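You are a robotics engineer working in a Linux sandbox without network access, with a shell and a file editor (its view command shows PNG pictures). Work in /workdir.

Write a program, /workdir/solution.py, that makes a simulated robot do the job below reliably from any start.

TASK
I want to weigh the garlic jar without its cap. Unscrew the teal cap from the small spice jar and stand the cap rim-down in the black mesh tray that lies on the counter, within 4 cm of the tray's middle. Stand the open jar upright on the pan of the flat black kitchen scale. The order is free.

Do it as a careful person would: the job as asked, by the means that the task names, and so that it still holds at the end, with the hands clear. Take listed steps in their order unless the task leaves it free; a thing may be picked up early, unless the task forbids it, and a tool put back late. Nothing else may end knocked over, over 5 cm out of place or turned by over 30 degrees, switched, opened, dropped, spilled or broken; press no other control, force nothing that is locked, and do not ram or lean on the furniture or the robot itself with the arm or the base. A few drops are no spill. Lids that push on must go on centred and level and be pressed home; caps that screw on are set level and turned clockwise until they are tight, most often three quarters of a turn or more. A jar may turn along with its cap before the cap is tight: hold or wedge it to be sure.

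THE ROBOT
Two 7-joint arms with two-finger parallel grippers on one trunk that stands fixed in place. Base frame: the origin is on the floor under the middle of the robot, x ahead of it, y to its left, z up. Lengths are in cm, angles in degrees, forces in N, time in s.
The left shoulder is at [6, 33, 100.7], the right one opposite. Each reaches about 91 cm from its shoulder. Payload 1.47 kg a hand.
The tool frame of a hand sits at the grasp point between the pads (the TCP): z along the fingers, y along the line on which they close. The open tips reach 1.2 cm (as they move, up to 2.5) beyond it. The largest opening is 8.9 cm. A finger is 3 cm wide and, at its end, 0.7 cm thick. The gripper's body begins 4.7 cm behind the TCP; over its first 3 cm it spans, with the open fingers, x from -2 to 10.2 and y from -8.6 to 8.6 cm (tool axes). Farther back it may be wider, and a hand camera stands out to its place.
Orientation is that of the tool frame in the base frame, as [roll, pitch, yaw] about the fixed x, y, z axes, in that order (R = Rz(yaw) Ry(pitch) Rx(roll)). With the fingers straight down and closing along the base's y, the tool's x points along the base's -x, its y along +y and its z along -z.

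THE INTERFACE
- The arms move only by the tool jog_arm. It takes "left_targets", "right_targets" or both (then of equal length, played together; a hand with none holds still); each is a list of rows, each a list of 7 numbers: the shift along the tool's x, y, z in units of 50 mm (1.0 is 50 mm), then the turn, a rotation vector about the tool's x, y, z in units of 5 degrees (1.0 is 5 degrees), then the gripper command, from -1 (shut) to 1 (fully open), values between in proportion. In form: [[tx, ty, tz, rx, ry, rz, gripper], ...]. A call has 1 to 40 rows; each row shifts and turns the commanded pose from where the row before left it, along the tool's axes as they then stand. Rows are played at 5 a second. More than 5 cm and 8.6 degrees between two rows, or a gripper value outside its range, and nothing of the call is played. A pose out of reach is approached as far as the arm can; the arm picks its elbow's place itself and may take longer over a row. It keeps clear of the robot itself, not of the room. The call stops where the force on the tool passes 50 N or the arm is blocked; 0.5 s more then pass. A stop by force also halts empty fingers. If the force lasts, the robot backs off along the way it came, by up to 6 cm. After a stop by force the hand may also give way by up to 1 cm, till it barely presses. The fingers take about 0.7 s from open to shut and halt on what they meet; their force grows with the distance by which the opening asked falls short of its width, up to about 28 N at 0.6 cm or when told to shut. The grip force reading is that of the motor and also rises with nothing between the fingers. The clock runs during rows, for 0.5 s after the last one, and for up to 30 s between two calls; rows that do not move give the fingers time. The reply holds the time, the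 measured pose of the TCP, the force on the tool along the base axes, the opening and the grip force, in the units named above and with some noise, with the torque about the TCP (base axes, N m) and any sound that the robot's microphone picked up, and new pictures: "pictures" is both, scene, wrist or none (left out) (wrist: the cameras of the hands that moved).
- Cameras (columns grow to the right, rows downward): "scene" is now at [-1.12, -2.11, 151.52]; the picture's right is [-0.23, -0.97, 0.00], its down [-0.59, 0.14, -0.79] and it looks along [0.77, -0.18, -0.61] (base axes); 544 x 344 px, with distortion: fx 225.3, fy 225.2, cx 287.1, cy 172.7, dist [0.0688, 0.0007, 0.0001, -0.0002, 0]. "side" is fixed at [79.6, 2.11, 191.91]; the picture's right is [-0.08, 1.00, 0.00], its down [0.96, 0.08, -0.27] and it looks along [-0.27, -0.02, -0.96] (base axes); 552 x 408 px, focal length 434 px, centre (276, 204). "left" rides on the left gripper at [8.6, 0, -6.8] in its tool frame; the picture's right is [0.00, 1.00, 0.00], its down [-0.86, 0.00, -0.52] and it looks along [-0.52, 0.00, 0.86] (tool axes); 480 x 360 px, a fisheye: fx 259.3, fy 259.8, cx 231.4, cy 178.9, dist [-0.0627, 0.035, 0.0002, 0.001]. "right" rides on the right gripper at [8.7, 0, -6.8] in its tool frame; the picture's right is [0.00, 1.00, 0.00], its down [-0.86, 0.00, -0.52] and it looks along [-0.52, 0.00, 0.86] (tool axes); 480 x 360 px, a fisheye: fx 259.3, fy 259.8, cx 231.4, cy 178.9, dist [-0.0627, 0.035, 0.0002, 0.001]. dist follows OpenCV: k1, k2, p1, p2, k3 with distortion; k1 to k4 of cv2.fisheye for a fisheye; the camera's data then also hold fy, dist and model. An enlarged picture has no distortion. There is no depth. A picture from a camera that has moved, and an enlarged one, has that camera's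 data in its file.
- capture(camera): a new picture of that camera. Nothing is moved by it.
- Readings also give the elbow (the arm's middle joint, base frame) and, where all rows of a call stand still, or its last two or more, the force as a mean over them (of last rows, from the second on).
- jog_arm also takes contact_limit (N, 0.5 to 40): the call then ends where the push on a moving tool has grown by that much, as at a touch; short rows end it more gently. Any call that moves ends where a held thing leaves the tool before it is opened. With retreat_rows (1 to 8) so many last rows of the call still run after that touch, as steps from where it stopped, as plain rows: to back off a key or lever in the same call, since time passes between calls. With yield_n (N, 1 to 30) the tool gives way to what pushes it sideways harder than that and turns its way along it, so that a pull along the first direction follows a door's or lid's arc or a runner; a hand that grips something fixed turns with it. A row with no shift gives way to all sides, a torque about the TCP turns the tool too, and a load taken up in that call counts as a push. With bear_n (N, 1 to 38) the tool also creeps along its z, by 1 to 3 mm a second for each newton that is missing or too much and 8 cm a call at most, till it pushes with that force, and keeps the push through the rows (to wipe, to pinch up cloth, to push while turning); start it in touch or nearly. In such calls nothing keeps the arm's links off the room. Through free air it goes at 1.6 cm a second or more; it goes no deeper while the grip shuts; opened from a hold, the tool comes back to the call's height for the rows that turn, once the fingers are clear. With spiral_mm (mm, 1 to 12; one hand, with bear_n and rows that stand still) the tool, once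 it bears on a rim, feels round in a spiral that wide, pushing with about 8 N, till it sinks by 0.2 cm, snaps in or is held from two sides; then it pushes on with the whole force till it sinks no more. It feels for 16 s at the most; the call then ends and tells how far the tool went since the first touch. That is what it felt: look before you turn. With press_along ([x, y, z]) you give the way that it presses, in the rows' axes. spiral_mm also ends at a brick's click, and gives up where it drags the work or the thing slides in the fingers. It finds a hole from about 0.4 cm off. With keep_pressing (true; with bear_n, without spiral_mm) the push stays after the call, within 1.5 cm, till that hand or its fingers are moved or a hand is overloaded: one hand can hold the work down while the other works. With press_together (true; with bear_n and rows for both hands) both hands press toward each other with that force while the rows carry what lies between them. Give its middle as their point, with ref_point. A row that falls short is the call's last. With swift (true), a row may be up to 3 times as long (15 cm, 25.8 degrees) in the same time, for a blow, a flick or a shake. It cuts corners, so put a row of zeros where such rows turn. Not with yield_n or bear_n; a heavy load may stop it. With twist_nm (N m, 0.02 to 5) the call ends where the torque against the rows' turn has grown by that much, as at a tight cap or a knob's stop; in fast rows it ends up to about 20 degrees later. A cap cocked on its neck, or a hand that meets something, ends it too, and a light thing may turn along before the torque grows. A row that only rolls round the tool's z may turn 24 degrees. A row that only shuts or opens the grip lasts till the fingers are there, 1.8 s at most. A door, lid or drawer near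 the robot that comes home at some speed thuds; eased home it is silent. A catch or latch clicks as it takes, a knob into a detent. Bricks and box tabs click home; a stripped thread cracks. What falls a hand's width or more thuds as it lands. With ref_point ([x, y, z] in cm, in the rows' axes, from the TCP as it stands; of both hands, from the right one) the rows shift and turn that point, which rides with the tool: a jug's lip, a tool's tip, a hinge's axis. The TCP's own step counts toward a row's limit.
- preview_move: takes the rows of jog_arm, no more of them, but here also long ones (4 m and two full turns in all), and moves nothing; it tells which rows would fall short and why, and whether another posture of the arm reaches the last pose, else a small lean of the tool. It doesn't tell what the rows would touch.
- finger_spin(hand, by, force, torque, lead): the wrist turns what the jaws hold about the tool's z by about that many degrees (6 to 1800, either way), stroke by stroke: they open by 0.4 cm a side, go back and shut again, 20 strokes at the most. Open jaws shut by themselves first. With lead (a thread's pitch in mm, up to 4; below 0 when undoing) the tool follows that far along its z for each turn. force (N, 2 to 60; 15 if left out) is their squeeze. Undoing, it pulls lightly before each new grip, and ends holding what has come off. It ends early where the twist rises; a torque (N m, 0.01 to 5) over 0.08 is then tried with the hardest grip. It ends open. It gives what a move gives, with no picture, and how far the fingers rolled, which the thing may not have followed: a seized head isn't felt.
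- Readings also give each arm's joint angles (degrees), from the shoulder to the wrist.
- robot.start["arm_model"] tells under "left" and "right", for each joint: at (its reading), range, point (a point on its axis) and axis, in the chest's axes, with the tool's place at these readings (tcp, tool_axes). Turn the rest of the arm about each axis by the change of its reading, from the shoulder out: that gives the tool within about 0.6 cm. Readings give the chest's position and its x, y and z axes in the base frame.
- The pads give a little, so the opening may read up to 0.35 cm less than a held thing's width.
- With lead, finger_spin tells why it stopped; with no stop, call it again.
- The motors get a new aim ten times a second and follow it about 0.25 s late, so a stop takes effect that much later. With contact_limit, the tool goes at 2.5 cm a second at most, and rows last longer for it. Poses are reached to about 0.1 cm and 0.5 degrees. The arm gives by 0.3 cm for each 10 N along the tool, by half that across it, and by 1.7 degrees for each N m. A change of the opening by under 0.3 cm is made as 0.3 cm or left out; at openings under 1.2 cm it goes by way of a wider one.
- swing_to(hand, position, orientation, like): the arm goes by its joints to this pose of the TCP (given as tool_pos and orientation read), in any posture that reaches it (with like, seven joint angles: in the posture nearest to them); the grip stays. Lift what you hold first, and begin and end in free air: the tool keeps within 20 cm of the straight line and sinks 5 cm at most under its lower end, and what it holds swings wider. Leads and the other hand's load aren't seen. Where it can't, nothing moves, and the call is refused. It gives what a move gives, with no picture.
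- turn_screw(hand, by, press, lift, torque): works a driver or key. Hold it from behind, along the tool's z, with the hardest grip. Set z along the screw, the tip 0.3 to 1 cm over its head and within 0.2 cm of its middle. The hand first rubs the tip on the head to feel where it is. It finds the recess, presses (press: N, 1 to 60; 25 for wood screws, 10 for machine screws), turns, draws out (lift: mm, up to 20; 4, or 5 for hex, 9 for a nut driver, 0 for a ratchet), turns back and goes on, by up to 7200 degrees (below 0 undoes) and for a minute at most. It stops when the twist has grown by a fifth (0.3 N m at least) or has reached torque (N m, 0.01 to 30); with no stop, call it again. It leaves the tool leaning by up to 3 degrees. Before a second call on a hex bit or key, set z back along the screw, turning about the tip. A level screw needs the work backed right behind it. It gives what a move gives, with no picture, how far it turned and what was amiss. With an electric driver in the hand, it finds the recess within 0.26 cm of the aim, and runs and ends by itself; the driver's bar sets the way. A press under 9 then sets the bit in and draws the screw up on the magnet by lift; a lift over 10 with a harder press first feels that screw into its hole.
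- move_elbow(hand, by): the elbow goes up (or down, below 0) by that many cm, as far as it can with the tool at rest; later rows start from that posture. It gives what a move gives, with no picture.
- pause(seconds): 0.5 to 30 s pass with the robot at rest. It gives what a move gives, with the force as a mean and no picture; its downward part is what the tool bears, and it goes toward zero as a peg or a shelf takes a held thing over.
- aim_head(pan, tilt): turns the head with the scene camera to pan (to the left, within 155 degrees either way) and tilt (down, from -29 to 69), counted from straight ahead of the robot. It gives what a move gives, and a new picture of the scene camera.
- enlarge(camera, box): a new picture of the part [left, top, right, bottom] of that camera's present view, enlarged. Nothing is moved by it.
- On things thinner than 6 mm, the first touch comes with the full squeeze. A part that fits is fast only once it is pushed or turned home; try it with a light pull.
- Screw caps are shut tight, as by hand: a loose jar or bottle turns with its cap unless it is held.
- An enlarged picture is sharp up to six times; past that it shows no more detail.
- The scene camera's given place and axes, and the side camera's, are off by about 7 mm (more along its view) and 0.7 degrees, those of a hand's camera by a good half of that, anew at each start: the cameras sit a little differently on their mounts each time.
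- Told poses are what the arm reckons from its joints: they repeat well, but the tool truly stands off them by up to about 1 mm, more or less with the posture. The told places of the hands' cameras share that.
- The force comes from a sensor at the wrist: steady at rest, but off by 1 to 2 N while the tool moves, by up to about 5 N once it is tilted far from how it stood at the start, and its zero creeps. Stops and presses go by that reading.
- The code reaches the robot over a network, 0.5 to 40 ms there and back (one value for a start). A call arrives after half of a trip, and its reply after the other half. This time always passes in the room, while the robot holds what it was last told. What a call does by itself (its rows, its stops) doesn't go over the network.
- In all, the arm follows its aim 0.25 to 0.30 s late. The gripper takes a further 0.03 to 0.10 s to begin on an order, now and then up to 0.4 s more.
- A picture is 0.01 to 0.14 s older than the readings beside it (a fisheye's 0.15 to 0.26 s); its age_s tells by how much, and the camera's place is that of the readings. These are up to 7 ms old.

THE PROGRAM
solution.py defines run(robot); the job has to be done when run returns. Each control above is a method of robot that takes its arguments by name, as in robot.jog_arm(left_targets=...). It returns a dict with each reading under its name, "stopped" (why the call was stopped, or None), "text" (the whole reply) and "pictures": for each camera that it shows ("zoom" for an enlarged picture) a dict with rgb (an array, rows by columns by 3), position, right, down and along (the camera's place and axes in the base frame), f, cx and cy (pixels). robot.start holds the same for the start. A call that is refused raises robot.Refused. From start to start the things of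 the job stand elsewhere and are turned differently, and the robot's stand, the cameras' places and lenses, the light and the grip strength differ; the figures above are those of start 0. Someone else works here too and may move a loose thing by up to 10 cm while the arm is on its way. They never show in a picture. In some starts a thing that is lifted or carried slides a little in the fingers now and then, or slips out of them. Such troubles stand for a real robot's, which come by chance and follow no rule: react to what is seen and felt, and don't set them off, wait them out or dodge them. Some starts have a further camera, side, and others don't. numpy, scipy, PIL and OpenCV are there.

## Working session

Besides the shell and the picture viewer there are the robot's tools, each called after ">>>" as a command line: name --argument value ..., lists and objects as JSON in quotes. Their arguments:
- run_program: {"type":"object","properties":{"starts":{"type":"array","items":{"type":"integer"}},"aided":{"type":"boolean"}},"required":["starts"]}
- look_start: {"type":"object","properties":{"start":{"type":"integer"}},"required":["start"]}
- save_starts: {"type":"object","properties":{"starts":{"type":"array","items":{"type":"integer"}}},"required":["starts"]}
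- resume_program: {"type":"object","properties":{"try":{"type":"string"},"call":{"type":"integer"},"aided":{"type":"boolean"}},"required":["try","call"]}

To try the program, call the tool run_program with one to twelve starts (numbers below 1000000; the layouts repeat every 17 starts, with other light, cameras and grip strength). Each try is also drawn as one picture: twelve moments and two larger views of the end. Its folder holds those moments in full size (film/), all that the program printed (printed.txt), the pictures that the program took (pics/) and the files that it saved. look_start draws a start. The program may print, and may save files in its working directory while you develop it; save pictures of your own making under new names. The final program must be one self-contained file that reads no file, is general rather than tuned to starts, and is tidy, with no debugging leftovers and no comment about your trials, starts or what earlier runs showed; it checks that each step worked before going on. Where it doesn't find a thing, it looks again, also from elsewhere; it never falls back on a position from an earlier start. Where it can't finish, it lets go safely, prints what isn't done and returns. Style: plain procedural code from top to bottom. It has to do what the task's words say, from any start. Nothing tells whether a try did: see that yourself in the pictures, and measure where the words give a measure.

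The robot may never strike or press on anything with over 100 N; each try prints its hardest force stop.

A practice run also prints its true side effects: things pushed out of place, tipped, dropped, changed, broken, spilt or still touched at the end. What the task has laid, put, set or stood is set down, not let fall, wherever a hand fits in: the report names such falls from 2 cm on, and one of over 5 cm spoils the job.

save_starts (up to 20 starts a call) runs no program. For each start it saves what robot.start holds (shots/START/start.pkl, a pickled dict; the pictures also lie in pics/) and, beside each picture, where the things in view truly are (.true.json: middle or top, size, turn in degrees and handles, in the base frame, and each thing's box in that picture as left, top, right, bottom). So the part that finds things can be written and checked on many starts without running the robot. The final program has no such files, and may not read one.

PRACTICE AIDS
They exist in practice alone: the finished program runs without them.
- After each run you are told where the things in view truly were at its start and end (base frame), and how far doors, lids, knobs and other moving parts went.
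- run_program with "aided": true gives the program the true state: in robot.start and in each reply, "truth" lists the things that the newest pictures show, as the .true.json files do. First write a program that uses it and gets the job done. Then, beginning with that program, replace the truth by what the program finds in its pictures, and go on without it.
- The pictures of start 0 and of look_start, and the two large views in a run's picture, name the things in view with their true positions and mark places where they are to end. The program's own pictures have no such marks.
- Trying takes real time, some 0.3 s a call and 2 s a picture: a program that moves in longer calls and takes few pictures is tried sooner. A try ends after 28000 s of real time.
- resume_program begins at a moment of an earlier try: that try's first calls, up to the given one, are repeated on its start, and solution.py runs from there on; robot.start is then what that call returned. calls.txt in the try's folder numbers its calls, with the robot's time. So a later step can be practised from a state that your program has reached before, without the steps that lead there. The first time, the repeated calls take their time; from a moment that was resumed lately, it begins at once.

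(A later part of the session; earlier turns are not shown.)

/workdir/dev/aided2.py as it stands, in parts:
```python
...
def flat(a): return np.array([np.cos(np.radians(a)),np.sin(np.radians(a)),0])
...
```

>>> run_program --starts '[1,3,4,8,12,13,15,11]' --aided true

```text
start 1: the program ran to its end; ended at 102 s after 49 calls; force stops 0; side effects: none; picture: runs/008_start1/film.png
truly, at the start (base frame, cm): spice jar middle [62.2, 24.7, 96.0], turned -27.0 degrees; lid middle [62.2, 24.7, 100.4], turned -27.0 degrees; bottom drying tray top [60.0, -18.0, 91.5], turned -90.0 degrees; kitchen scale pan top [80.8, 15.0, 92.8], turned -90.0 degrees; bottom drying tray middle [60.0, -18.3, 91.6], turned -90.0 degrees
truly, at the end (base frame, cm): spice jar middle [80.9, 15.1, 97.8], turned -22.0 degrees; lid middle [60.0, -18.1, 92.4], turned -128.0 degrees; bottom drying tray top [60.0, -18.0, 91.5], turned -90.0 degrees; kitchen scale pan top [80.8, 15.0, 92.8], turned -90.0 degrees; grey hose plug middle [79.6, 29.9, 91.6], turned 61.0 degrees; kitchen scale middle [79.0, 15.0, 91.9], turned -90.0 degrees; kitchen scale tare button middle [70.4, 9.5, 92.9], slid to -0.0 (shut 0.0, open 0.2); bottom drying tray middle [60.0, -18.3, 91.6], turned -90.0 degrees; clear hose middle [94.0, 41.5, 96.6]; sealer lid middle [102.5, 22.1, 96.3], turned to -0.0 degrees (shut 0.0, open 100.0); screw band middle [83.5, 52.2, 91.9], turned -90.0 degrees; lid lifter middle [75.0, -43.3, 91.9], turned 25.0 degrees; flat jar lid middle [83.5, 52.2, 91.2], turned 70.0 degrees; orange hose plug middle [103.5, 36.1, 98.9], turned -90.0 degrees; empty pint jar middle [74.0, -55.0, 97.1], turned -80.0 degrees; jar sealer adapter middle [88.0, -8.0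, 93.6], turned -90.0 degrees
truly, parts that move: kitchen scale tare button slides from 0 (shut) to 2 (open) mm: -0 at the start, -0 to -0 on the way, -0 at the end; sealer lid turns from 0 (shut) to 100 (open) degrees: -0 at the start, -0 to -0 on the way, -0 at the end; top right unit drawer slides from 0 (shut) to 475 (open) mm: 0 at the start, 0 to 0 on the way, 0 at the end; second right unit drawer slides from 0 (shut) to 475 (open) mm: 0 at the start, 0 to 0 on the way, 0 at the end; sealer lock lever turns from 0 (shut) to 75 (open) degrees: 0 at the start, 0 to 0 on the way, 0 at the end; vacuum button slides from 0 (shut) to 2 (open) mm: -0 at the start, -0 to -0 on the way, -0 at the end; seal button slides from 0 (shut) to 2 (open) mm: -0 at the start, -0 to -0 on the way, -0 at the end

start 3: the program ran to its end; ended at 103 s after 49 calls; force stops 0; side effects: none; picture: runs/008_start3/film.png
truly, at the start (base frame, cm): spice jar middle [64.4, 28.9, 96.0], turned -124.0 degrees; lid middle [64.4, 28.9, 100.4], turned -124.0 degrees; bottom drying tray top [60.0, -23.0, 91.5], turned -90.0 degrees; kitchen scale pan top [80.8, 10.0, 92.8], turned -90.0 degrees; bottom drying tray middle [60.0, -23.3, 91.6], turned -90.0 degrees
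truly, at the end (base frame, cm): spice jar middle [80.8, 10.2, 97.8], turned -118.0 degrees; lid middle [60.1, -23.4, 92.4], turned 127.0 degrees; bottom drying tray top [60.0, -23.0, 91.5], turned -90.0 degrees; kitchen scale pan top [80.8, 10.0, 92.8], turned -90.0 degrees; grey hose plug middle [79.6, 24.9, 91.6], turned 61.0 degrees; kitchen scale middle [79.0, 10.0, 91.9], turned -90.0 degrees; kitchen scale tare button middle [70.4, 4.5, 92.9], slid to -0.0 (shut 0.0, open 0.2); bottom drying tray middle [60.0, -23.3, 91.6], turned -90.0 degrees; clear hose middle [94.0, 36.5, 96.6]; screw band middle [83.5, 47.2, 91.9], turned -90.0 degrees; sealer lid middle [102.5, 17.1, 96.3], turned to -0.0 degrees (shut 0.0, open 100.0); flat jar lid middle [83.5, 47.2, 91.2], turned 70.0 degrees; lid lifter middle [75.0, -48.3, 91.9], turned 25.0 degrees; orange hose plug middle [103.5, 31.1, 98.9], turned -90.0 degrees; empty pint jar middle [74.0, -60.0, 97.1], turned -80.0 degrees; jar sealer adapter middle [88.0, -13.0, 93.6], turned -90.0 degrees
truly, parts that move: kitchen scale tare button slides from 0 (shut) to 2 (open) mm: -0 at the start, -0 to -0 on the way, -0 at the end; sealer lid turns from 0 (shut) to 100 (open) degrees: -0 at the start, -0 to -0 on the way, -0 at the end; top right unit drawer slides from 0 (shut) to 475 (open) mm: 0 at the start, 0 to 0 on the way, 0 at the end; second right unit drawer slides from 0 (shut) to 475 (open) mm: 0 at the start, 0 to 0 on the way, 0 at the end; sealer lock lever turns from 0 (shut) to 75 (open) degrees: 0 at the start, 0 to 0 on the way, 0 at the end; vacuum button slides from 0 (shut) to 2 (open) mm: -0 at the start, -0 to -0 on the way, -0 at the end; seal button slides from 0 (shut) to 2 (open) mm: -0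 at the start, -0 to -0 on the way, -0 at the end

start 4: the program ran to its end; ended at 104 s after 49 calls; force stops 0; side effects: none; picture: runs/008_start4/film.png
truly, at the start (base frame, cm): spice jar middle [50.8, 35.4, 96.0], turned 22.0 degrees; lid middle [50.8, 35.4, 100.4], turned 22.0 degrees; bottom drying tray top [60.0, -18.0, 91.5], turned -90.0 degrees; kitchen scale pan top [80.8, 15.0, 92.8], turned -90.0 degrees; bottom drying tray middle [60.0, -18.3, 91.6], turned -90.0 degrees; kitchen scale tare button middle [70.4, 9.5, 92.9], slid to -0.0 (shut 0.0, open 0.2)
truly, at the end (base frame, cm): spice jar middle [80.9, 14.9, 97.8], turned 16.0 degrees; lid middle [60.0, -18.2, 92.4], turned -91.0 degrees; bottom drying tray top [60.0, -18.0, 91.5], turned -90.0 degrees; kitchen scale pan top [80.8, 15.0, 92.8], turned -90.0 degrees; grey hose plug middle [79.6, 29.9, 91.6], turned 61.0 degrees; kitchen scale middle [79.0, 15.0, 91.9], turned -90.0 degrees; kitchen scale tare button middle [70.4, 9.5, 92.9], slid to -0.0 (shut 0.0, open 0.2); bottom drying tray middle [60.0, -18.3, 91.6], turned -90.0 degrees; clear hose middle [94.0, 41.5, 96.6]; sealer lid middle [102.5, 22.0, 96.3], turned to -0.0 degrees (shut 0.0, open 100.0); screw band middle [83.6, 52.2, 91.9], turned -90.0 degrees; lid lifter middle [74.9, -43.3, 91.9], turned 25.0 degrees; flat jar lid middle [83.6, 52.2, 91.2], turned 70.0 degrees; orange hose plug middle [103.5, 36.1, 98.9], turned -90.0 degrees; empty pint jar middle [74.0, -55.0, 97.1], turned -80.0 degrees; jar sealer adapter middle [88.0, -8.0, 93.6], turned -90.0 degrees
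truly, parts that move: kitchen scale tare button slides from 0 (shut) to 2 (open) mm: -0 at the start, -0 to -0 on the way, -0 at the end; top right unit drawer slides from 0 (shut) to 475 (open) mm: 0 at the start, 0 to 0 on the way, 0 at the end; second right unit drawer slides from 0 (shut) to 475 (open) mm: 0 at the start, 0 to 0 on the way, 0 at the end; sealer lid turns from 0 (shut) to 100 (open) degrees: -0 at the start, -0 to -0 on the way, -0 at the end; sealer lock lever turns from 0 (shut) to 75 (open) degrees: 0 at the start, 0 to 0 on the way, 0 at the end; vacuum button slides from 0 (shut) to 2 (open) mm: -0 at the start, -0 to -0 on the way, -0 at the end; seal button slides from 0 (shut) to 2 (open) mm: -0 at the start, -0 to -0 on the way, -0 at the end

start 8: the program ran to its end; ended at 77 s after 40 calls; force stops 0; side effects: spice jar tipped; picture: runs/008_start8/film.png
truly, at the start (base frame, cm): spice jar middle [44.1, 20.0, 96.0], turned -148.0 degrees; lid middle [44.1, 20.0, 100.4], turned -148.0 degrees; bottom drying tray top [55.0, -33.0, 91.5], turned -90.0 degrees; kitchen scale pan top [75.8, 0.0, 92.8], turned -90.0 degrees; kitchen scale tare button middle [65.4, -5.5, 92.9], slid to -0.0 (shut 0.0, open 0.2); bottom drying tray middle [55.0, -33.3, 91.6], turned -90.0 degrees; kitchen scale middle [74.0, 0.0, 91.9], turned -90.0 degrees
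truly, at the end (base frame, cm): spice jar middle [53.6, -28.0, 93.7], turned -161.0 degrees; lid middle [55.1, -32.3, 93.7], turned -161.0 degrees; bottom drying tray top [55.0, -33.0, 91.5], turned -90.0 degrees; kitchen scale pan top [75.8, 0.0, 92.8], turned -90.0 degrees; grey hose plug middle [74.6, 14.9, 91.6], turned 61.0 degrees; kitchen scale middle [74.0, 0.0, 91.9], turned -90.0 degrees; kitchen scale tare button middle [65.4, -5.5, 92.9], slid to -0.0 (shut 0.0, open 0.2); bottom drying tray middle [55.0, -33.3, 91.6], turned -90.0 degrees; clear hose middle [89.0, 26.5, 96.6]; screw band middle [78.5, 37.2, 91.9], turned -90.0 degrees; flat jar lid middle [78.5, 37.2, 91.2], turned 70.0 degrees; sealer lid middle [97.5, 7.0, 96.3], turned to -0.0 degrees (shut 0.0, open 100.0); orange hose plug middle [98.5, 21.1, 98.9], turned -90.0 degrees; lid lifter middle [69.9, -58.3, 91.9], turned 25.0 degrees; vacuum sealer middle [101.2, 6.9, 94.4], turned -90.0 degrees; empty pint jar middle [69.0, -70.0, 97.1], turned -80.0 degrees
truly, parts that move: kitchen scale tare button slides from 0 (shut) to 2 (open) mm: -0 at the start, -0 to -0 on the way, -0 at the end; top right unit drawer slides from 0 (shut) to 475 (open) mm: 0 at the start, 0 to 0 on the way, 0 at the end; second right unit drawer slides from 0 (shut) to 475 (open) mm: 0 at the start, 0 to 0 on the way, 0 at the end; sealer lid turns from 0 (shut) to 100 (open) degrees: -0 at the start, -0 to -0 on the way, -0 at the end; sealer lock lever turns from 0 (shut) to 75 (open) degrees: 0 at the start, 0 to 0 on the way, 0 at the end; vacuum button slides from 0 (shut) to 2 (open) mm: -0 at the start, -0 to -0 on the way, -0 at the end; seal button slides from 0 (shut) to 2 (open) mm: -0 at the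 start, -0 to -0 on the way, -0 at the end

start 12: the program ran to its end; ended at 101 s after 49 calls; force stops 0; side effects: none; picture: runs/008_start12/film.png
truly, at the start (base frame, cm): spice jar middle [49.4, 3.4, 96.0], turned -75.0 degrees; lid middle [49.4, 3.4, 100.4], turned -75.0 degrees; bottom drying tray top [54.8, -21.8, 91.5], turned 85.0 degrees; kitchen scale pan top [80.8, 10.0, 92.8], turned -90.0 degrees; bottom drying tray middle [54.8, -21.6, 91.6], turned 85.0 degrees; kitchen scale tare button middle [70.4, 4.5, 92.9], slid to -0.0 (shut 0.0, open 0.2)
truly, at the end (base frame, cm): spice jar middle [80.9, 10.0, 97.8], turned -47.0 degrees; lid middle [54.9, -21.5, 92.4], turned -156.0 degrees; bottom drying tray top [54.8, -21.8, 91.5], turned 85.0 degrees; kitchen scale pan top [80.8, 10.0, 92.8], turned -90.0 degrees; grey hose plug middle [79.6, 24.9, 91.6], turned 61.0 degrees; kitchen scale middle [79.0, 10.0, 91.9], turned -90.0 degrees; kitchen scale tare button middle [70.4, 4.5, 92.9], slid to -0.0 (shut 0.0, open 0.2); bottom drying tray middle [54.8, -21.6, 91.6], turned 85.0 degrees; clear hose middle [94.0, 36.5, 96.6]; screw band middle [83.6, 47.2, 91.9], turned -90.0 degrees; sealer lid middle [102.5, 17.0, 96.3], turned to -0.0 degrees (shut 0.0, open 100.0); flat jar lid middle [83.6, 47.2, 91.2], turned 70.0 degrees; orange hose plug middle [103.5, 31.1, 98.9], turned -90.0 degrees; lid lifter middle [74.9, -48.3, 91.9], turned 25.0 degrees; jar sealer adapter middle [88.0, -13.0, 93.6], turned -90.0 degrees; vacuum sealer middle [106.2, 16.9, 94.4], turned -90.0 degrees
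truly, parts that move: kitchen scale tare button slides from 0 (shut) to 2 (open) mm: -0 at the start, -0 to -0 on the way, -0 at the end; top right unit drawer slides from 0 (shut) to 475 (open) mm: 0 at the start, 0 to 0 on the way, 0 at the end; second right unit drawer slides from 0 (shut) to 475 (open) mm: 0 at the start, 0 to 0 on the way, 0 at the end; sealer lid turns from 0 (shut) to 100 (open) degrees: -0 at the start, -0 to -0 on the way, -0 at the end; sealer lock lever turns from 0 (shut) to 75 (open) degrees: 0 at the start, 0 to 0 on the way, 0 at the end; vacuum button slides from 0 (shut) to 2 (open) mm: -0 at the start, -0 to -0 on the way, -0 at the end; seal button slides from 0 (shut) to 2 (open) mm: -0 at the start, -0 to -0 on the way, -0 at the end

start 13: the program ran to its end; ended at 101 s after 49 calls; force stops 0; side effects: none; picture: runs/008_start13/film.png
truly, at the start (base frame, cm): spice jar middle [37.6, 11.4, 96.0], turned -123.0 degrees; lid middle [37.6, 11.4, 100.4], turned -123.0 degrees; bottom drying tray top [55.0, -13.0, 91.5], turned -90.0 degrees; kitchen scale pan top [75.8, 20.0, 92.8], turned -90.0 degrees; bottom drying tray middle [55.0, -13.3, 91.6], turned -90.0 degrees; kitchen scale tare button middle [65.4, 14.5, 92.9], slid to -0.0 (shut 0.0, open 0.2)
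truly, at the end (base frame, cm): spice jar middle [75.8, 20.1, 97.8], turned -87.0 degrees; lid middle [55.0, -13.2, 92.4], turned 164.0 degrees; bottom drying tray top [55.0, -13.0, 91.5], turned -90.0 degrees; kitchen scale pan top [75.8, 20.0, 92.8], turned -90.0 degrees; kitchen scale tare button middle [65.4, 14.5, 92.9], slid to -0.0 (shut 0.0, open 0.2); kitchen scale middle [74.0, 20.0, 91.9], turned -90.0 degrees; grey hose plug middle [74.6, 34.9, 91.6], turned 61.0 degrees; bottom drying tray middle [55.0, -13.3, 91.6], turned -90.0 degrees; clear hose middle [89.0, 46.5, 96.6]; lid lifter middle [69.9, -38.3, 91.9], turned 25.0 degrees; sealer lid middle [97.5, 27.0, 96.3], turned to -0.0 degrees (shut 0.0, open 100.0); screw band middle [78.6, 57.2, 91.9], turned -90.0 degrees; flat jar lid middle [78.6, 57.2, 91.2], turned 70.0 degrees; orange hose plug middle [98.5, 41.1, 98.9], turned -90.0 degrees; empty pint jar middle [69.0, -50.0, 97.1], turned -80.0 degrees; jar sealer adapter middle [83.0, -3.0, 93.6], turned -90.0 degrees
truly, parts that move: kitchen scale tare button slides from 0 (shut) to 2 (open) mm: -0 at the start, -0 to -0 on the way, -0 at the end; top right unit drawer slides from 0 (shut) to 475 (open) mm: 0 at the start, 0 to 0 on the way, 0 at the end; second right unit drawer slides from 0 (shut) to 475 (open) mm: 0 at the start, 0 to 0 on the way, 0 at the end; sealer lid turns from 0 (shut) to 100 (open) degrees: -0 at the start, -0 to -0 on the way, -0 at the end; sealer lock lever turns from 0 (shut) to 75 (open) degrees: 0 at the start, 0 to 0 on the way, 0 at the end; vacuum button slides from 0 (shut) to 2 (open) mm: -0 at the start, -0 to -0 on the way, -0 at the end; seal button slides from 0 (shut) to 2 (open) mm: -0 at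 the start, -0 to -0 on the way, -0 at the end

start 15: the program ran to its end; ended at 99 s after 49 calls; force stops 0; side effects: none; picture: runs/008_start15/film.png
truly, at the start (base frame, cm): spice jar middle [47.7, 0.7, 96.0], turned -140.0 degrees; lid middle [47.7, 0.7, 100.4], turned -140.0 degrees; bottom drying tray top [45.0, -23.0, 91.5], turned -90.0 degrees; kitchen scale pan top [65.8, 10.0, 92.8], turned -90.0 degrees; bottom drying tray middle [45.0, -23.3, 91.6], turned -90.0 degrees; kitchen scale tare button middle [55.4, 4.5, 92.9], slid to -0.0 (shut 0.0, open 0.2); kitchen scale middle [64.0, 10.0, 91.9], turned -90.0 degrees; grey hose plug middle [64.6, 24.9, 91.6], turned 61.0 degrees
truly, at the end (base frame, cm): spice jar middle [65.9, 9.9, 97.8], turned -121.0 degrees; lid middle [44.9, -23.2, 92.4], turned 133.0 degrees; bottom drying tray top [45.0, -23.0, 91.5], turned -90.0 degrees; kitchen scale pan top [65.8, 10.0, 92.8], turned -90.0 degrees; grey hose plug middle [64.6, 24.9, 91.6], turned 61.0 degrees; kitchen scale middle [64.0, 10.0, 91.9], turned -90.0 degrees; kitchen scale tare button middle [55.4, 4.5, 92.9], slid to -0.0 (shut 0.0, open 0.2); bottom drying tray middle [45.0, -23.3, 91.6], turned -90.0 degrees; clear hose middle [79.0, 36.5, 96.6]; screw band middle [68.6, 47.2, 91.9], turned -90.0 degrees; sealer lid middle [87.5, 17.1, 96.3], turned to -0.0 degrees (shut 0.0, open 100.0); orange hose plug middle [88.5, 31.1, 98.9], turned -90.0 degrees; lid lifter middle [59.9, -48.3, 91.9], turned 25.0 degrees; empty pint jar middle [59.0, -60.0, 97.1], turned -80.0 degrees; vacuum sealer middle [91.2, 16.9, 94.4], turned -90.0 degrees; jar sealer adapter middle [73.0, -13.0, 93.6], turned -90.0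 degrees
truly, parts that move: kitchen scale tare button slides from 0 (shut) to 2 (open) mm: -0 at the start, -0 to -0 on the way, -0 at the end; sealer lid turns from 0 (shut) to 100 (open) degrees: -0 at the start, -0 to -0 on the way, -0 at the end; sealer lock lever turns from 0 (shut) to 75 (open) degrees: 0 at the start, 0 to 0 on the way, 0 at the end; top right unit drawer slides from 0 (shut) to 475 (open) mm: 0 at the start, 0 to 0 on the way, 0 at the end; second right unit drawer slides from 0 (shut) to 475 (open) mm: 0 at the start, 0 to 0 on the way, 0 at the end; vacuum button slides from 0 (shut) to 2 (open) mm: -0 at the start, -0 to -0 on the way, -0 at the end; seal button slides from 0 (shut) to 2 (open) mm: -0 at the start, -0 to -0 on the way, -0 at the end

start 11: the program ran to its end; ended at 98 s after 49 calls; force stops 0; side effects: none; picture: runs/008_start11/film.png
truly, at the start (base frame, cm): spice jar middle [28.2, 6.0, 96.0], turned -173.0 degrees; lid middle [28.2, 6.0, 100.4], turned -173.0 degrees; bottom drying tray top [45.0, -23.0, 91.5], turned -90.0 degrees; kitchen scale pan top [65.8, 10.0, 92.8], turned -90.0 degrees; kitchen scale tare button middle [55.4, 4.5, 92.9], slid to -0.0 (shut 0.0, open 0.2); bottom drying tray middle [45.0, -23.3, 91.6], turned -90.0 degrees; kitchen scale middle [64.0, 10.0, 91.9], turned -90.0 degrees; grey hose plug middle [64.6, 24.9, 91.6], turned 61.0 degrees
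truly, at the end (base frame, cm): spice jar middle [65.8, 10.0, 97.8], turned -132.0 degrees; lid middle [45.0, -23.3, 92.4], turned 115.0 degrees; bottom drying tray top [45.0, -23.0, 91.5], turned -90.0 degrees; kitchen scale pan top [65.8, 10.0, 92.8], turned -90.0 degrees; grey hose plug middle [64.6, 24.9, 91.6], turned 61.0 degrees; kitchen scale middle [64.0, 10.0, 91.9], turned -90.0 degrees; kitchen scale tare button middle [55.4, 4.5, 92.9], slid to -0.0 (shut 0.0, open 0.2); bottom drying tray middle [45.0, -23.3, 91.6], turned -90.0 degrees; clear hose middle [79.0, 36.5, 96.6]; screw band middle [68.6, 47.2, 91.9], turned -90.0 degrees; sealer lid middle [87.5, 17.1, 96.3], turned to -0.0 degrees (shut 0.0, open 100.0); flat jar lid middle [68.6, 47.2, 91.2], turned 70.0 degrees; orange hose plug middle [88.5, 31.1, 98.9], turned -90.0 degrees; lid lifter middle [59.9, -48.3, 91.9], turned 25.0 degrees; empty pint jar middle [59.0, -60.0, 97.1], turned -80.0 degrees; vacuum sealer middle [91.2, 16.9, 94.4], turned -90.0 degrees
truly, parts that move: kitchen scale tare button slides from 0 (shut) to 2 (open) mm: -0 at the start, -0 to -0 on the way, -0 at the end; top right unit drawer slides from 0 (shut) to 475 (open) mm: 0 at the start, 0 to 0 on the way, 0 at the end; second right unit drawer slides from 0 (shut) to 475 (open) mm: 0 at the start, 0 to 0 on the way, 0 at the end; sealer lid turns from 0 (shut) to 100 (open) degrees: -0 at the start, -0 to -0 on the way, -0 at the end; sealer lock lever turns from 0 (shut) to 75 (open) degrees: 0 at the start, 0 to 0 on the way, 0 at the end; vacuum button slides from 0 (shut) to 2 (open) mm: -0 at the start, -0 to -0 on the way, -0 at the end; seal button slides from 0 (shut) to 2 (open) mm: -0 at the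 start, -0 to -0 on the way, -0 at the end; stop button slides from 0 (shut) to 2 (open) mm: -0 at the start, -0 to -0 on the way, -0 at the end
```

```bash
cd /workdir; python3 dev/brief.py runs/008_*; grep -n "lifted\|carried\|# set\|LOST\|left the" runs/008_start8/log.txt | cut -c1-330 | head -8
```

```text
== runs/008_start1
lifted:0.9/1/w4.16 carried:0.9/0/w4.16 set:0.9/0/w4.16 regrip:0.9/0/w4.16 T -0.38 T -0.34 T -0.26 T -0.18 | 0 -4.7 | 1 -5.6 | 2 -6.3 | 3 0.2 capoff:1.8/0/w3.91 capover:1.8/0/w3.91 caplow:1.8/0/w3.91 capset:1.8/0/w3.91 lift2:0.9/0/w4.16 overpan:0.9/0/w4.16 onpan:0.9/0/w4.16 
  END jar [80.9, 15.1, 97.8] 0 pan [80.8, 15.0, 92.8] lid [60.0, -18.1, 92.4] 0 tray [60.0, -18.3, 91.6] grip ['28.1', '28.0']
== runs/008_start11
lifted:0.9/0/w4.25 carried:0.9/0/w4.25 set:0.9/0/w4.25 regrip:0.9/0/w4.25 T -0.39 T -0.35 T -0.27 T -0.19 | 0 -6.9 | 1 -6.6 | 2 -7.1 | 3 -0.2 capoff:1.7/0/w3.92 capover:1.7/1/w3.92 caplow:1.7/1/w3.92 capset:1.7/1/w3.92 lift2:0.9/0/w4.25 overpan:0.8/0/w4.25 onpan:0.9/0/w4.25 
  END jar [65.8, 10.0, 97.8] 0 pan [65.8, 10.0, 92.8] lid [45.0, -23.3, 92.4] 0 tray [45.0, -23.3, 91.6] grip ['27.4', '28.1']
== runs/008_start12
lifted:0.9/0/w4.23 carried:0.9/1/w4.23 set:0.9/0/w4.23 regrip:1.0/0/w4.23 T -0.38 T -0.33 T -0.26 T -0.17 | 0 -6.9 | 1 -7.4 | 2 -6.8 | 3 0.0 capoff:1.8/0/w3.89 capover:1.8/0/w3.89 caplow:1.7/1/w3.89 capset:1.8/0/w3.89 lift2:0.9/0/w4.23 overpan:0.9/0/w4.23 onpan:0.9/0/w4.23 
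  END jar [80.9, 10.0, 97.8] 0 pan [80.8, 10.0, 92.8] lid [54.9, -21.5, 92.4] 0 tray [54.8, -21.6, 91.6] grip ['27.8', '27.4']
== runs/008_start13
lifted:0.8/0/w4.23 carried:0.8/0/w4.23 set:0.8/0/w4.23 regrip:0.9/0/w4.23 T -0.39 T -0.34 T -0.26 T -0.18 | 0 -8.7 | 1 -7.5 | 2 -8.4 | 3 0.0 capoff:1.8/0/w3.87 capover:1.8/0/w3.87 caplow:1.8/0/w3.87 capset:1.8/0/w3.87 lift2:0.9/0/w4.2 overpan:0.9/0/w4.2 onpan:0.9/0/w4.2 
  END jar [75.8, 20.1, 97.8] 0 pan [75.8, 20.0, 92.8] lid [55.0, -13.2, 92.4] 0 tray [55.0, -13.3, 91.6] grip ['28.0', '27.2']
== runs/008_start15
lifted:0.9/0/w4.23 carried:0.9/0/w4.23 set:0.8/0/w4.23 regrip:0.9/0/w4.2 T -0.38 T -0.34 T -0.28 T -0.19 | 0 -6.3 | 1 -5.2 | 2 -5.1 | 3 -0.4 capoff:1.8/0/w3.88 capover:1.7/1/w3.88 caplow:1.7/1/w3.88 capset:1.8/1/w3.88 lift2:0.9/0/w4.2 overpan:1.1/2/w4.11 onpan:1.2/2/w4.11 
  END jar [65.9, 9.9, 97.8] 0 pan [65.8, 10.0, 92.8] lid [44.9, -23.2, 92.4] 0 tray [45.0, -23.3, 91.6] grip ['27.8', '27.8']
== runs/008_start3
lifted:0.9/0/w4.23 carried:0.8/0/w4.23 set:0.9/0/w4.23 regrip:0.9/0/w4.23 T -0.38 T -0.34 T -0.26 T -0.18 | 0 -5.8 | 1 -5.2 | 2 -6.3 | 3 0.2 capoff:1.7/0/w3.93 capover:1.8/0/w3.93 caplow:1.7/0/w3.93 capset:1.7/0/w3.93 lift2:0.9/0/w4.23 overpan:0.9/0/w4.17 onpan:0.9/1/w4.17 
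  END jar [80.8, 10.2, 97.8] 0 pan [80.8, 10.0, 92.8] lid [60.1, -23.4, 92.4] 0 tray [60.0, -23.3, 91.6] grip ['27.9', '27.9']
== runs/008_start4
lifted:0.8/0/w4.24 carried:0.9/0/w4.24 set:0.9/0/w4.24 regrip:1.0/0/w4.24 T -0.39 T -0.33 T -0.26 T -0.17 | 0 -5.7 | 1 -8.5 | 2 -7.3 | 3 -0.2 capoff:1.8/1/w3.83 capover:1.8/1/w3.83 caplow:1.9/1/w3.83 capset:1.8/0/w3.83 lift2:1.0/0/w4.24 overpan:0.9/0/w4.24 onpan:0.9/0/w4.24 
  END jar [80.9, 14.9, 97.8] 0 pan [80.8, 15.0, 92.8] lid [60.0, -18.2, 92.4] 0 tray [60.0, -18.3, 91.6] grip ['28.0', '27.6']
== runs/008_start8
lifted:0.9/0/w4.29 carried:1.0/1/w4.12 set:1.0/1/w4.12 regrip:0.9/0/w4.12 T -0.37 T -0.34 T -0.26 T -0.18 | 0 -1.2 capoff:1.8/1/w3.92 
  LOST move right [ 55.  -33.3 105.8] -> [55.24, -33.08, 106.81] [-
capover:2.4/47/w4.09 caplow:2.5/91/w3.97 capset:2.5/91/w3.97 lift2:7.0/90/w0.0 overpan:7.0/90/w0.0 onpan:3.9/90/w0.0 
  END jar [53.6, -28.0, 93.7] 90 pan [75.8, 0.0, 92.8] lid [55.1, -32.3, 93.7] 90 tray [55.0, -33.3, 91.6] grip ['27.7', '27.5']
14:# lifted 19.5 jar [44.  20.  99.4] (-148.0, 0) lid [ 44.   20.  103.8] (-148.0, 0) tray [ 55.  -33.3  91.6] pan [75.8  0.  92.8] L [43.47, 20.81, 100.33] 4.29 R [39.99, -34.96, 121.99] 8.87 None
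16:# carried 24.4 jar [ 48.5 -22.4  99.4] (178.0, 1) lid [ 48.5 -22.3 103.9] (178.0, 1) tray [ 55.  -33.3  91.6] pan [75.8  0.  92.8] L [48.43, -21.6, 100.37] 4.12 R [39.98, -34.96, 122.0] 8.87 None
18:# set 27.9 jar [ 48.7 -22.4  96.5] (178.0, 1) lid [ 48.6 -22.3 101. ] (178.0, 1) tray [ 55.  -33.3  91.6] pan [75.8  0.  92.8] L [48.56, -21.56, 97.47] 4.12 R [39.99, -34.97, 121.99] 8.87 stopped in row 15 (left hand): the force on the tool changed by as much as was asked; the commanded pose now lies on the row's line, as far
39:move right [ 55.  -33.3 105.8] -> [55.24, -33.08, 106.81] [-179.4, 0.1, -77.0] [-3.0, 2.1, 2.9, 98.0, 0.2, 79.4, 76.8] F [-0.3, 0.0, -1.3] w 4.09 stopped in row 7 (left hand): the held thing left the tool; the commanded pose is now the measured one
40:# capover 55.1 jar [ 53.5 -29.5 101.4] (-161.0, 47) lid [ 55.  -32.4 104.4] (-145.0, 47) tray [ 55.  -33.3  91.6] pan [75.8  0.  92.8] L [48.49, -21.47, 97.41] 0.0 R [55.24, -33.08, 106.81] 4.09 stopped in row 7 (left hand): the held thing left the tool; the commanded pose is now the measured one
```

```bash
cd /workdir/runs/008_start8; sed -e 's/stopped in row \([0-9]*\) ([a-z]* hand): the force on the tool changed.*/TOUCH \1/' log.txt | sed -e 's/ tray .* L \[/ L [/' | cut -c1-225 | sed -n '19,38p'; grep -h "^pull" ../008_start15/log.txt ../008_start13/log.txt
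```

```text
grip left 0.4 6.21 0.2 [0.8, -0.2, 0.4] [0.06, 0.02, -0.12] None
# letgo 29.5 jar [ 48.7 -22.4  96.5] (178.0, 0) lid [ 48.7 -22.4 100.9] (178.0, 0) L [48.54, -21.44, 97.45] 6.21 R [39.99, -34.96, 121.99] 8.87 None
move left [ 48.5 -21.4  97.4] -> [48.53, -21.44, 97.45] [-179.4, -85.0, -78.0] [6.7, 31.8, 42.8, 108.9, 129.0, 37.0, -162.5] F [0.8, -0.2, 0.4] w 6.21 None
# around2 30.2 jar [ 48.7 -22.4  96.5] (178.0, 0) lid [ 48.7 -22.4 100.9] (178.0, 0) L [48.53, -21.44, 97.45] 6.21 R [39.99, -34.96, 121.99] 8.87 None
grip left -1 4.12 27.9 [1.0, -0.1, 0.3] [0.07, 0.01, -0.14] None
# regrip 32.1 jar [ 48.6 -22.4  96.5] (178.0, 0) lid [ 48.6 -22.4 101. ] (178.0, 0) L [48.49, -21.43, 97.37] 4.12 R [39.99, -34.96, 121.99] 8.87 None
move right [ 48.6 -22.4 110. ] -> [48.65, -22.48, 110.08] [179.8, 0.1, -32.6] [4.1, -7.3, 9.0, 102.8, 1.1, 84.6, 45.5] F [-0.2, 0.2, 0.0] w 7.08 None
# hover1 34.5 jar [ 48.6 -22.4  96.5] (178.0, 0) lid [ 48.6 -22.4 100.9] (178.0, 0) L [48.49, -21.43, 97.37] 4.12 R [48.65, -22.48, 110.08] 7.08 None
move right [ 48.6 -22.4 110. ] -> [48.6, -22.36, 109.85] [-180.0, 0.0, -122.0] [-0.9, -7.6, 13.7, 103.4, 1.8, 84.1, 134.5] F [0.3, 0.1, 0.3] w 7.08 None
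# hover2 38.2 jar [ 48.6 -22.4  96.5] (178.0, 0) lid [ 48.6 -22.4 100.9] (178.0, 0) L [48.49, -21.43, 97.37] 4.12 R [48.6, -22.36, 109.85] 7.08 None
move right [ 48.6 -22.4 102.8] -> [48.61, -22.32, 102.82] [-179.6, 0.2, -117.4] [-0.4, -8.2, 13.6, 115.6, 1.9, 71.9, 129.9] F [0.0, 0.1, 0.0] w 5.8 None
grip right -1 3.92 27.6 [1.9, -1.7, 0.0] [-0.04, -0.06, -0.01] None
# capgrip 43.7 jar [ 48.6 -22.4  96.5] (178.0, 0) lid [ 48.6 -22.4 101. ] (178.0, 0) L [48.45, -21.39, 97.37] 4.12 R [48.61, -22.31, 102.79] 3.92 None
  T -0.37 28.0 27.6
  T -0.34 28.2 27.6
  T -0.26 27.2 27.8
  T -0.18 27.7 27.5
pull 0 0.5 [-1.0, 0.4, -1.2] [0.04, 0.04, 0.02] 0.6400000000000006 [1.8, -0.5, -0.3]
move right [ 48.6 -22.4 105.8] -> [48.49, -22.54, 104.82] [179.7, 0.0, -37.8] [4.3, -8.1, 9.0, 112.2, 1.1, 76.0, 50.7] F [2.8, -1.9, -18.1] w 3.92 None
# capoff 52.8 jar [ 48.6 -22.7  98.4] (178.0, 1) lid [ 48.5 -22.6 103. ] (-102.0, 1) L [48.45, -21.81, 98.71] 4.12 R [48.49, -22.54, 104.82] 3.92 None
pull 0 -0.1 [2.1, -2.7, -6.3] [-0.08, -0.18, -0.02] 0.23999999999999488 [-2.4, 2.4, 4.7]
pull 1 2.0 [2.2, -2.9, -5.2] [-0.08, -0.19, -0.04] 0.18999999999999773 [-2.3, 2.6, 4.0]
pull 2 3.4 [1.1, -2.2, -5.1] [-0.08, -0.15, -0.02] 0.1699999999999875 [-1.4, 1.9, 3.7]
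pull 3 0.2 [-0.5, -1.0, -0.4] [0.0, -0.05, -0.01] 0.6099999999999994 [0.1, 0.8, -0.1]
pull 0 2.3 [2.1, -0.9, -8.7] [-0.04, -0.04, -0.02] 0.25 [-1.9, 1.6, 7.2]
pull 1 0.1 [3.1, 0.1, -7.5] [-0.01, -0.11, -0.01] 0.23999999999999488 [-3.1, 0.4, 5.9]
pull 2 2.4 [2.5, -0.2, -8.4] [-0.01, -0.05, 0.0] 0.2799999999999869 [-2.0, 0.8, 6.8]
pull 3 0.0 [0.2, 0.0, 0.0] [-0.01, 0.03, 0.0] 0.6599999999999966 [-0.6, 0.5, 1.7]
```

```bash
cd /workdir; python3 - <<'E'
import pickle,glob
from PIL import Image
rows=[]
for d in ['008_start1','008_start3','008_start4','008_start12','008_start13','008_start15']:
    r=[]
    for tag,c,box in [('before','left',(140,70,330,270)),('regrip','left',(140,140,330,340)),('hover1','right',(140,50,330,250)),('capleft','right',(140,50,330,250)),('lift2','left',(140,140,330,340)),('overpan','left',(140,140,330,340)),('back','left',(140,70,330,270)),('end','left',(140,130,330,330))]:
        f=sorted(glob.glob(f'runs/{d}/d*_{tag}.pkl'))[-1]
        r.append(Image.fromarray(pickle.load(open(f,'rb'))['pictures'][c]['rgb']).crop(box))
    rows.append(r)
M=Image.new('RGB',(190*8,200*len(rows)))
for j,r in enumerate(rows):
    for i,im in enumerate(r): M.paste(im,(190*i,200*j))
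M.save('pics/t.png')
E
```

```text
(no output)
```

View /workdir/pics/t.png

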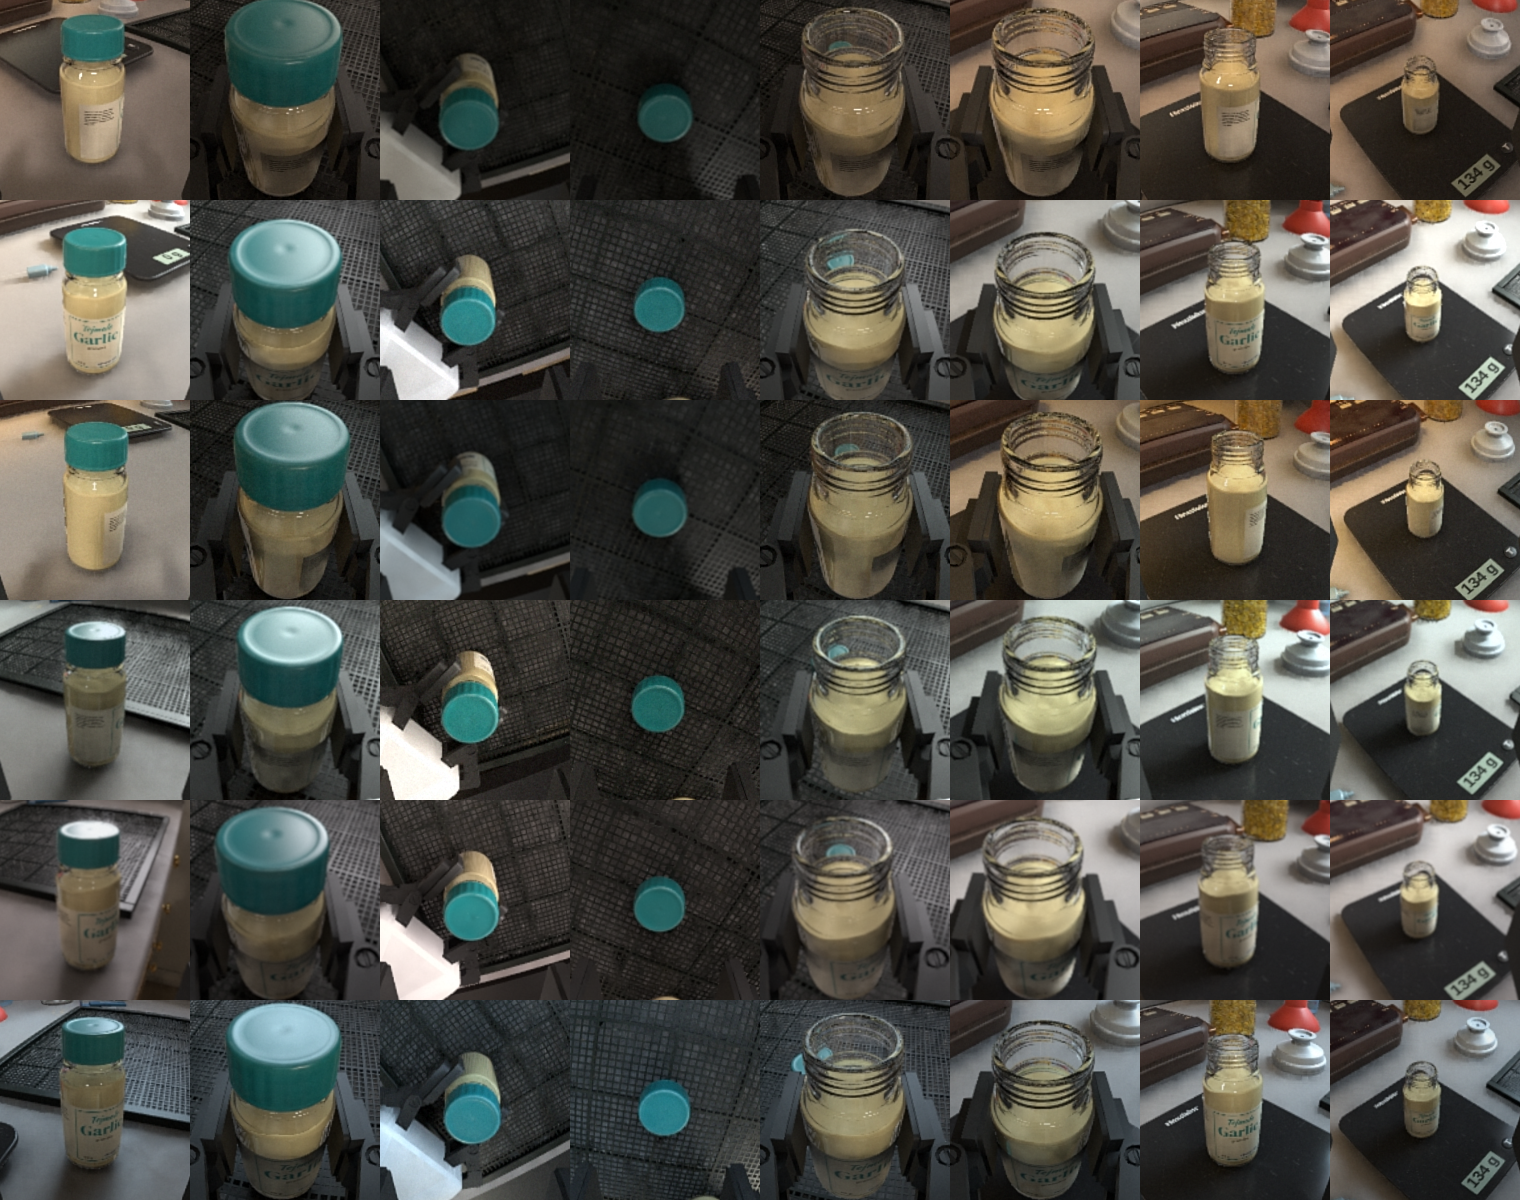

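```bash
cd /workdir/dev; cat > cam.py <<'E'
import numpy as np, cv2
def project(pic, points):
    """Pixels of base-frame points, and whether each lies inside the picture."""
    d = np.asarray(points, float) - pic["position"]
    x, y, z = d @ pic["right"], d @ pic["down"], d @ pic["along"]
    k = list(pic.get("dist", [])) + [0.0] * 5
    off_axis = np.arctan2(np.hypot(x, y), z)
    if pic.get("model") == "fisheye":
        t2 = off_axis ** 2
        gain = off_axis * (1 + t2 * (k[0] + t2 * (k[1] + t2 * (k[2] + t2 * k[3]))))
        gain = gain / np.maximum(np.hypot(x, y), 1e-9)
    else:
        z = np.maximum(z, 1e-3)
        r2 = np.minimum((x * x + y * y) / z ** 2, 9.0)
        gain = (1 + r2 * (k[0] + r2 * (k[1] + r2 * k[4]))) / z
    u = pic["cx"] - 0.5 + pic["f"] * gain * x
    v = pic["cy"] - 0.5 + pic.get("fy", pic["f"]) * gain * y
    height, width = pic["rgb"].shape[:2]
    inside = (off_axis < 1.02) & (u > 2) & (u < width - 3) & (v > 2) & (v < height - 3)
    return np.stack([u, v], -1), inside
E
cat > data.py <<'E'
import pickle,glob,json,os,numpy as np
def tr(things):
    K={}
    for t in things:
        n=t['name']
        if n=='bottom drying tray': K['tray']=np.array(t.get('top',t.get('centre')))+([0,-.27,0] if 'top' in t else 0); K['trayyaw']=t['yaw']
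        if n=='kitchen scale pan': K['pan']=np.array(t['top'])
        if n=='lid': K['lid']=np.array(t['centre']); K['lidtilt']=t['tilt']
        if n=='spice jar': K['jar']=np.array(t['centre']); K['jartilt']=t['tilt']
    return K
def runs(pat='/workdir/runs/00[78]_*'):
    for d in sorted(glob.glob(pat)):
        K={}; last=None
        for f in sorted(glob.glob(d+'/d*.pkl')):
            s=pickle.load(open(f,'rb')); now=tr(s.get('truth',[])); K={**K,**now}
            if 'time' in s: last=s
            for c,p in s.get('pictures',{}).items():
                yield os.path.basename(d),os.path.basename(f)[4:-4],c,p,K,last
def shots():
    for i in sorted(int(d) for d in os.listdir('/workdir/shots')):
        s=pickle.load(open(f'/workdir/shots/{i}/start.pkl','rb')); K={}
        for f in glob.glob(f'/workdir/shots/{i}/pics/*.true.json'): K.update(tr(json.load(open(f))['things']))
        for c,p in s['pictures'].items(): yield f'shot{i}','start',c,p,K,s
E
cat > col.py <<'E'
from cam import *; from data import *
import itertools
from PIL import Image, ImageDraw
pts=[];oth=[]
for d,tag,c,p,K,s in itertools.chain(runs(),shots()):
    if c=='side' or 'lid' not in K: continue
    uv,ok=project(p,K['lid'])
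    im=cv2.GaussianBlur(p['rgb'].astype('f4'),(0,0),.8)+6
    a=np.log(im[...,1]/im[...,0]); b=np.log(im[...,2]/im[...,1])
    rad=p['f']*1.9/np.linalg.norm(K['lid']-p['position'])
    Y,X=np.mgrid[:a.shape[0],:a.shape[1]]; r=np.hypot(X-uv[0],Y-uv[1])
    m=(r<rad*.7+1)&(a>.15)
    if ok and m.sum()>10:
        i=np.random.choice(np.flatnonzero(m),12); pts+=list(zip(a.flat[i],b.flat[i]))
    m=(r>rad*2+8)&(a>.12)
    if m.sum()>10:
        i=np.random.choice(np.flatnonzero(m),min(60,m.sum()//10)); oth+=list(zip(a.flat[i],b.flat[i]))
I=Image.new('RGB',(900,520),'white');D=ImageDraw.Draw(I)
for v in np.arange(0,2.3,.2): D.line([(v*400,0),(v*400,520)],fill='#ccc');D.text((v*400,0),f'{v:.1f}',fill='black')
for v in np.arange(-.6,.7,.1): D.line([(0,260-v*400),(900,260-v*400)],fill='#ccc');D.text((0,260-v*400),f'{v:.1f}',fill='black')
for L,c in ((oth,'red'),(pts,'blue')):
    for a,b in L: D.point((a*400,260-b*400),fill=c)
I.save('../pics/t.png')
E
python3 col.py
```

```text
(no output)
```

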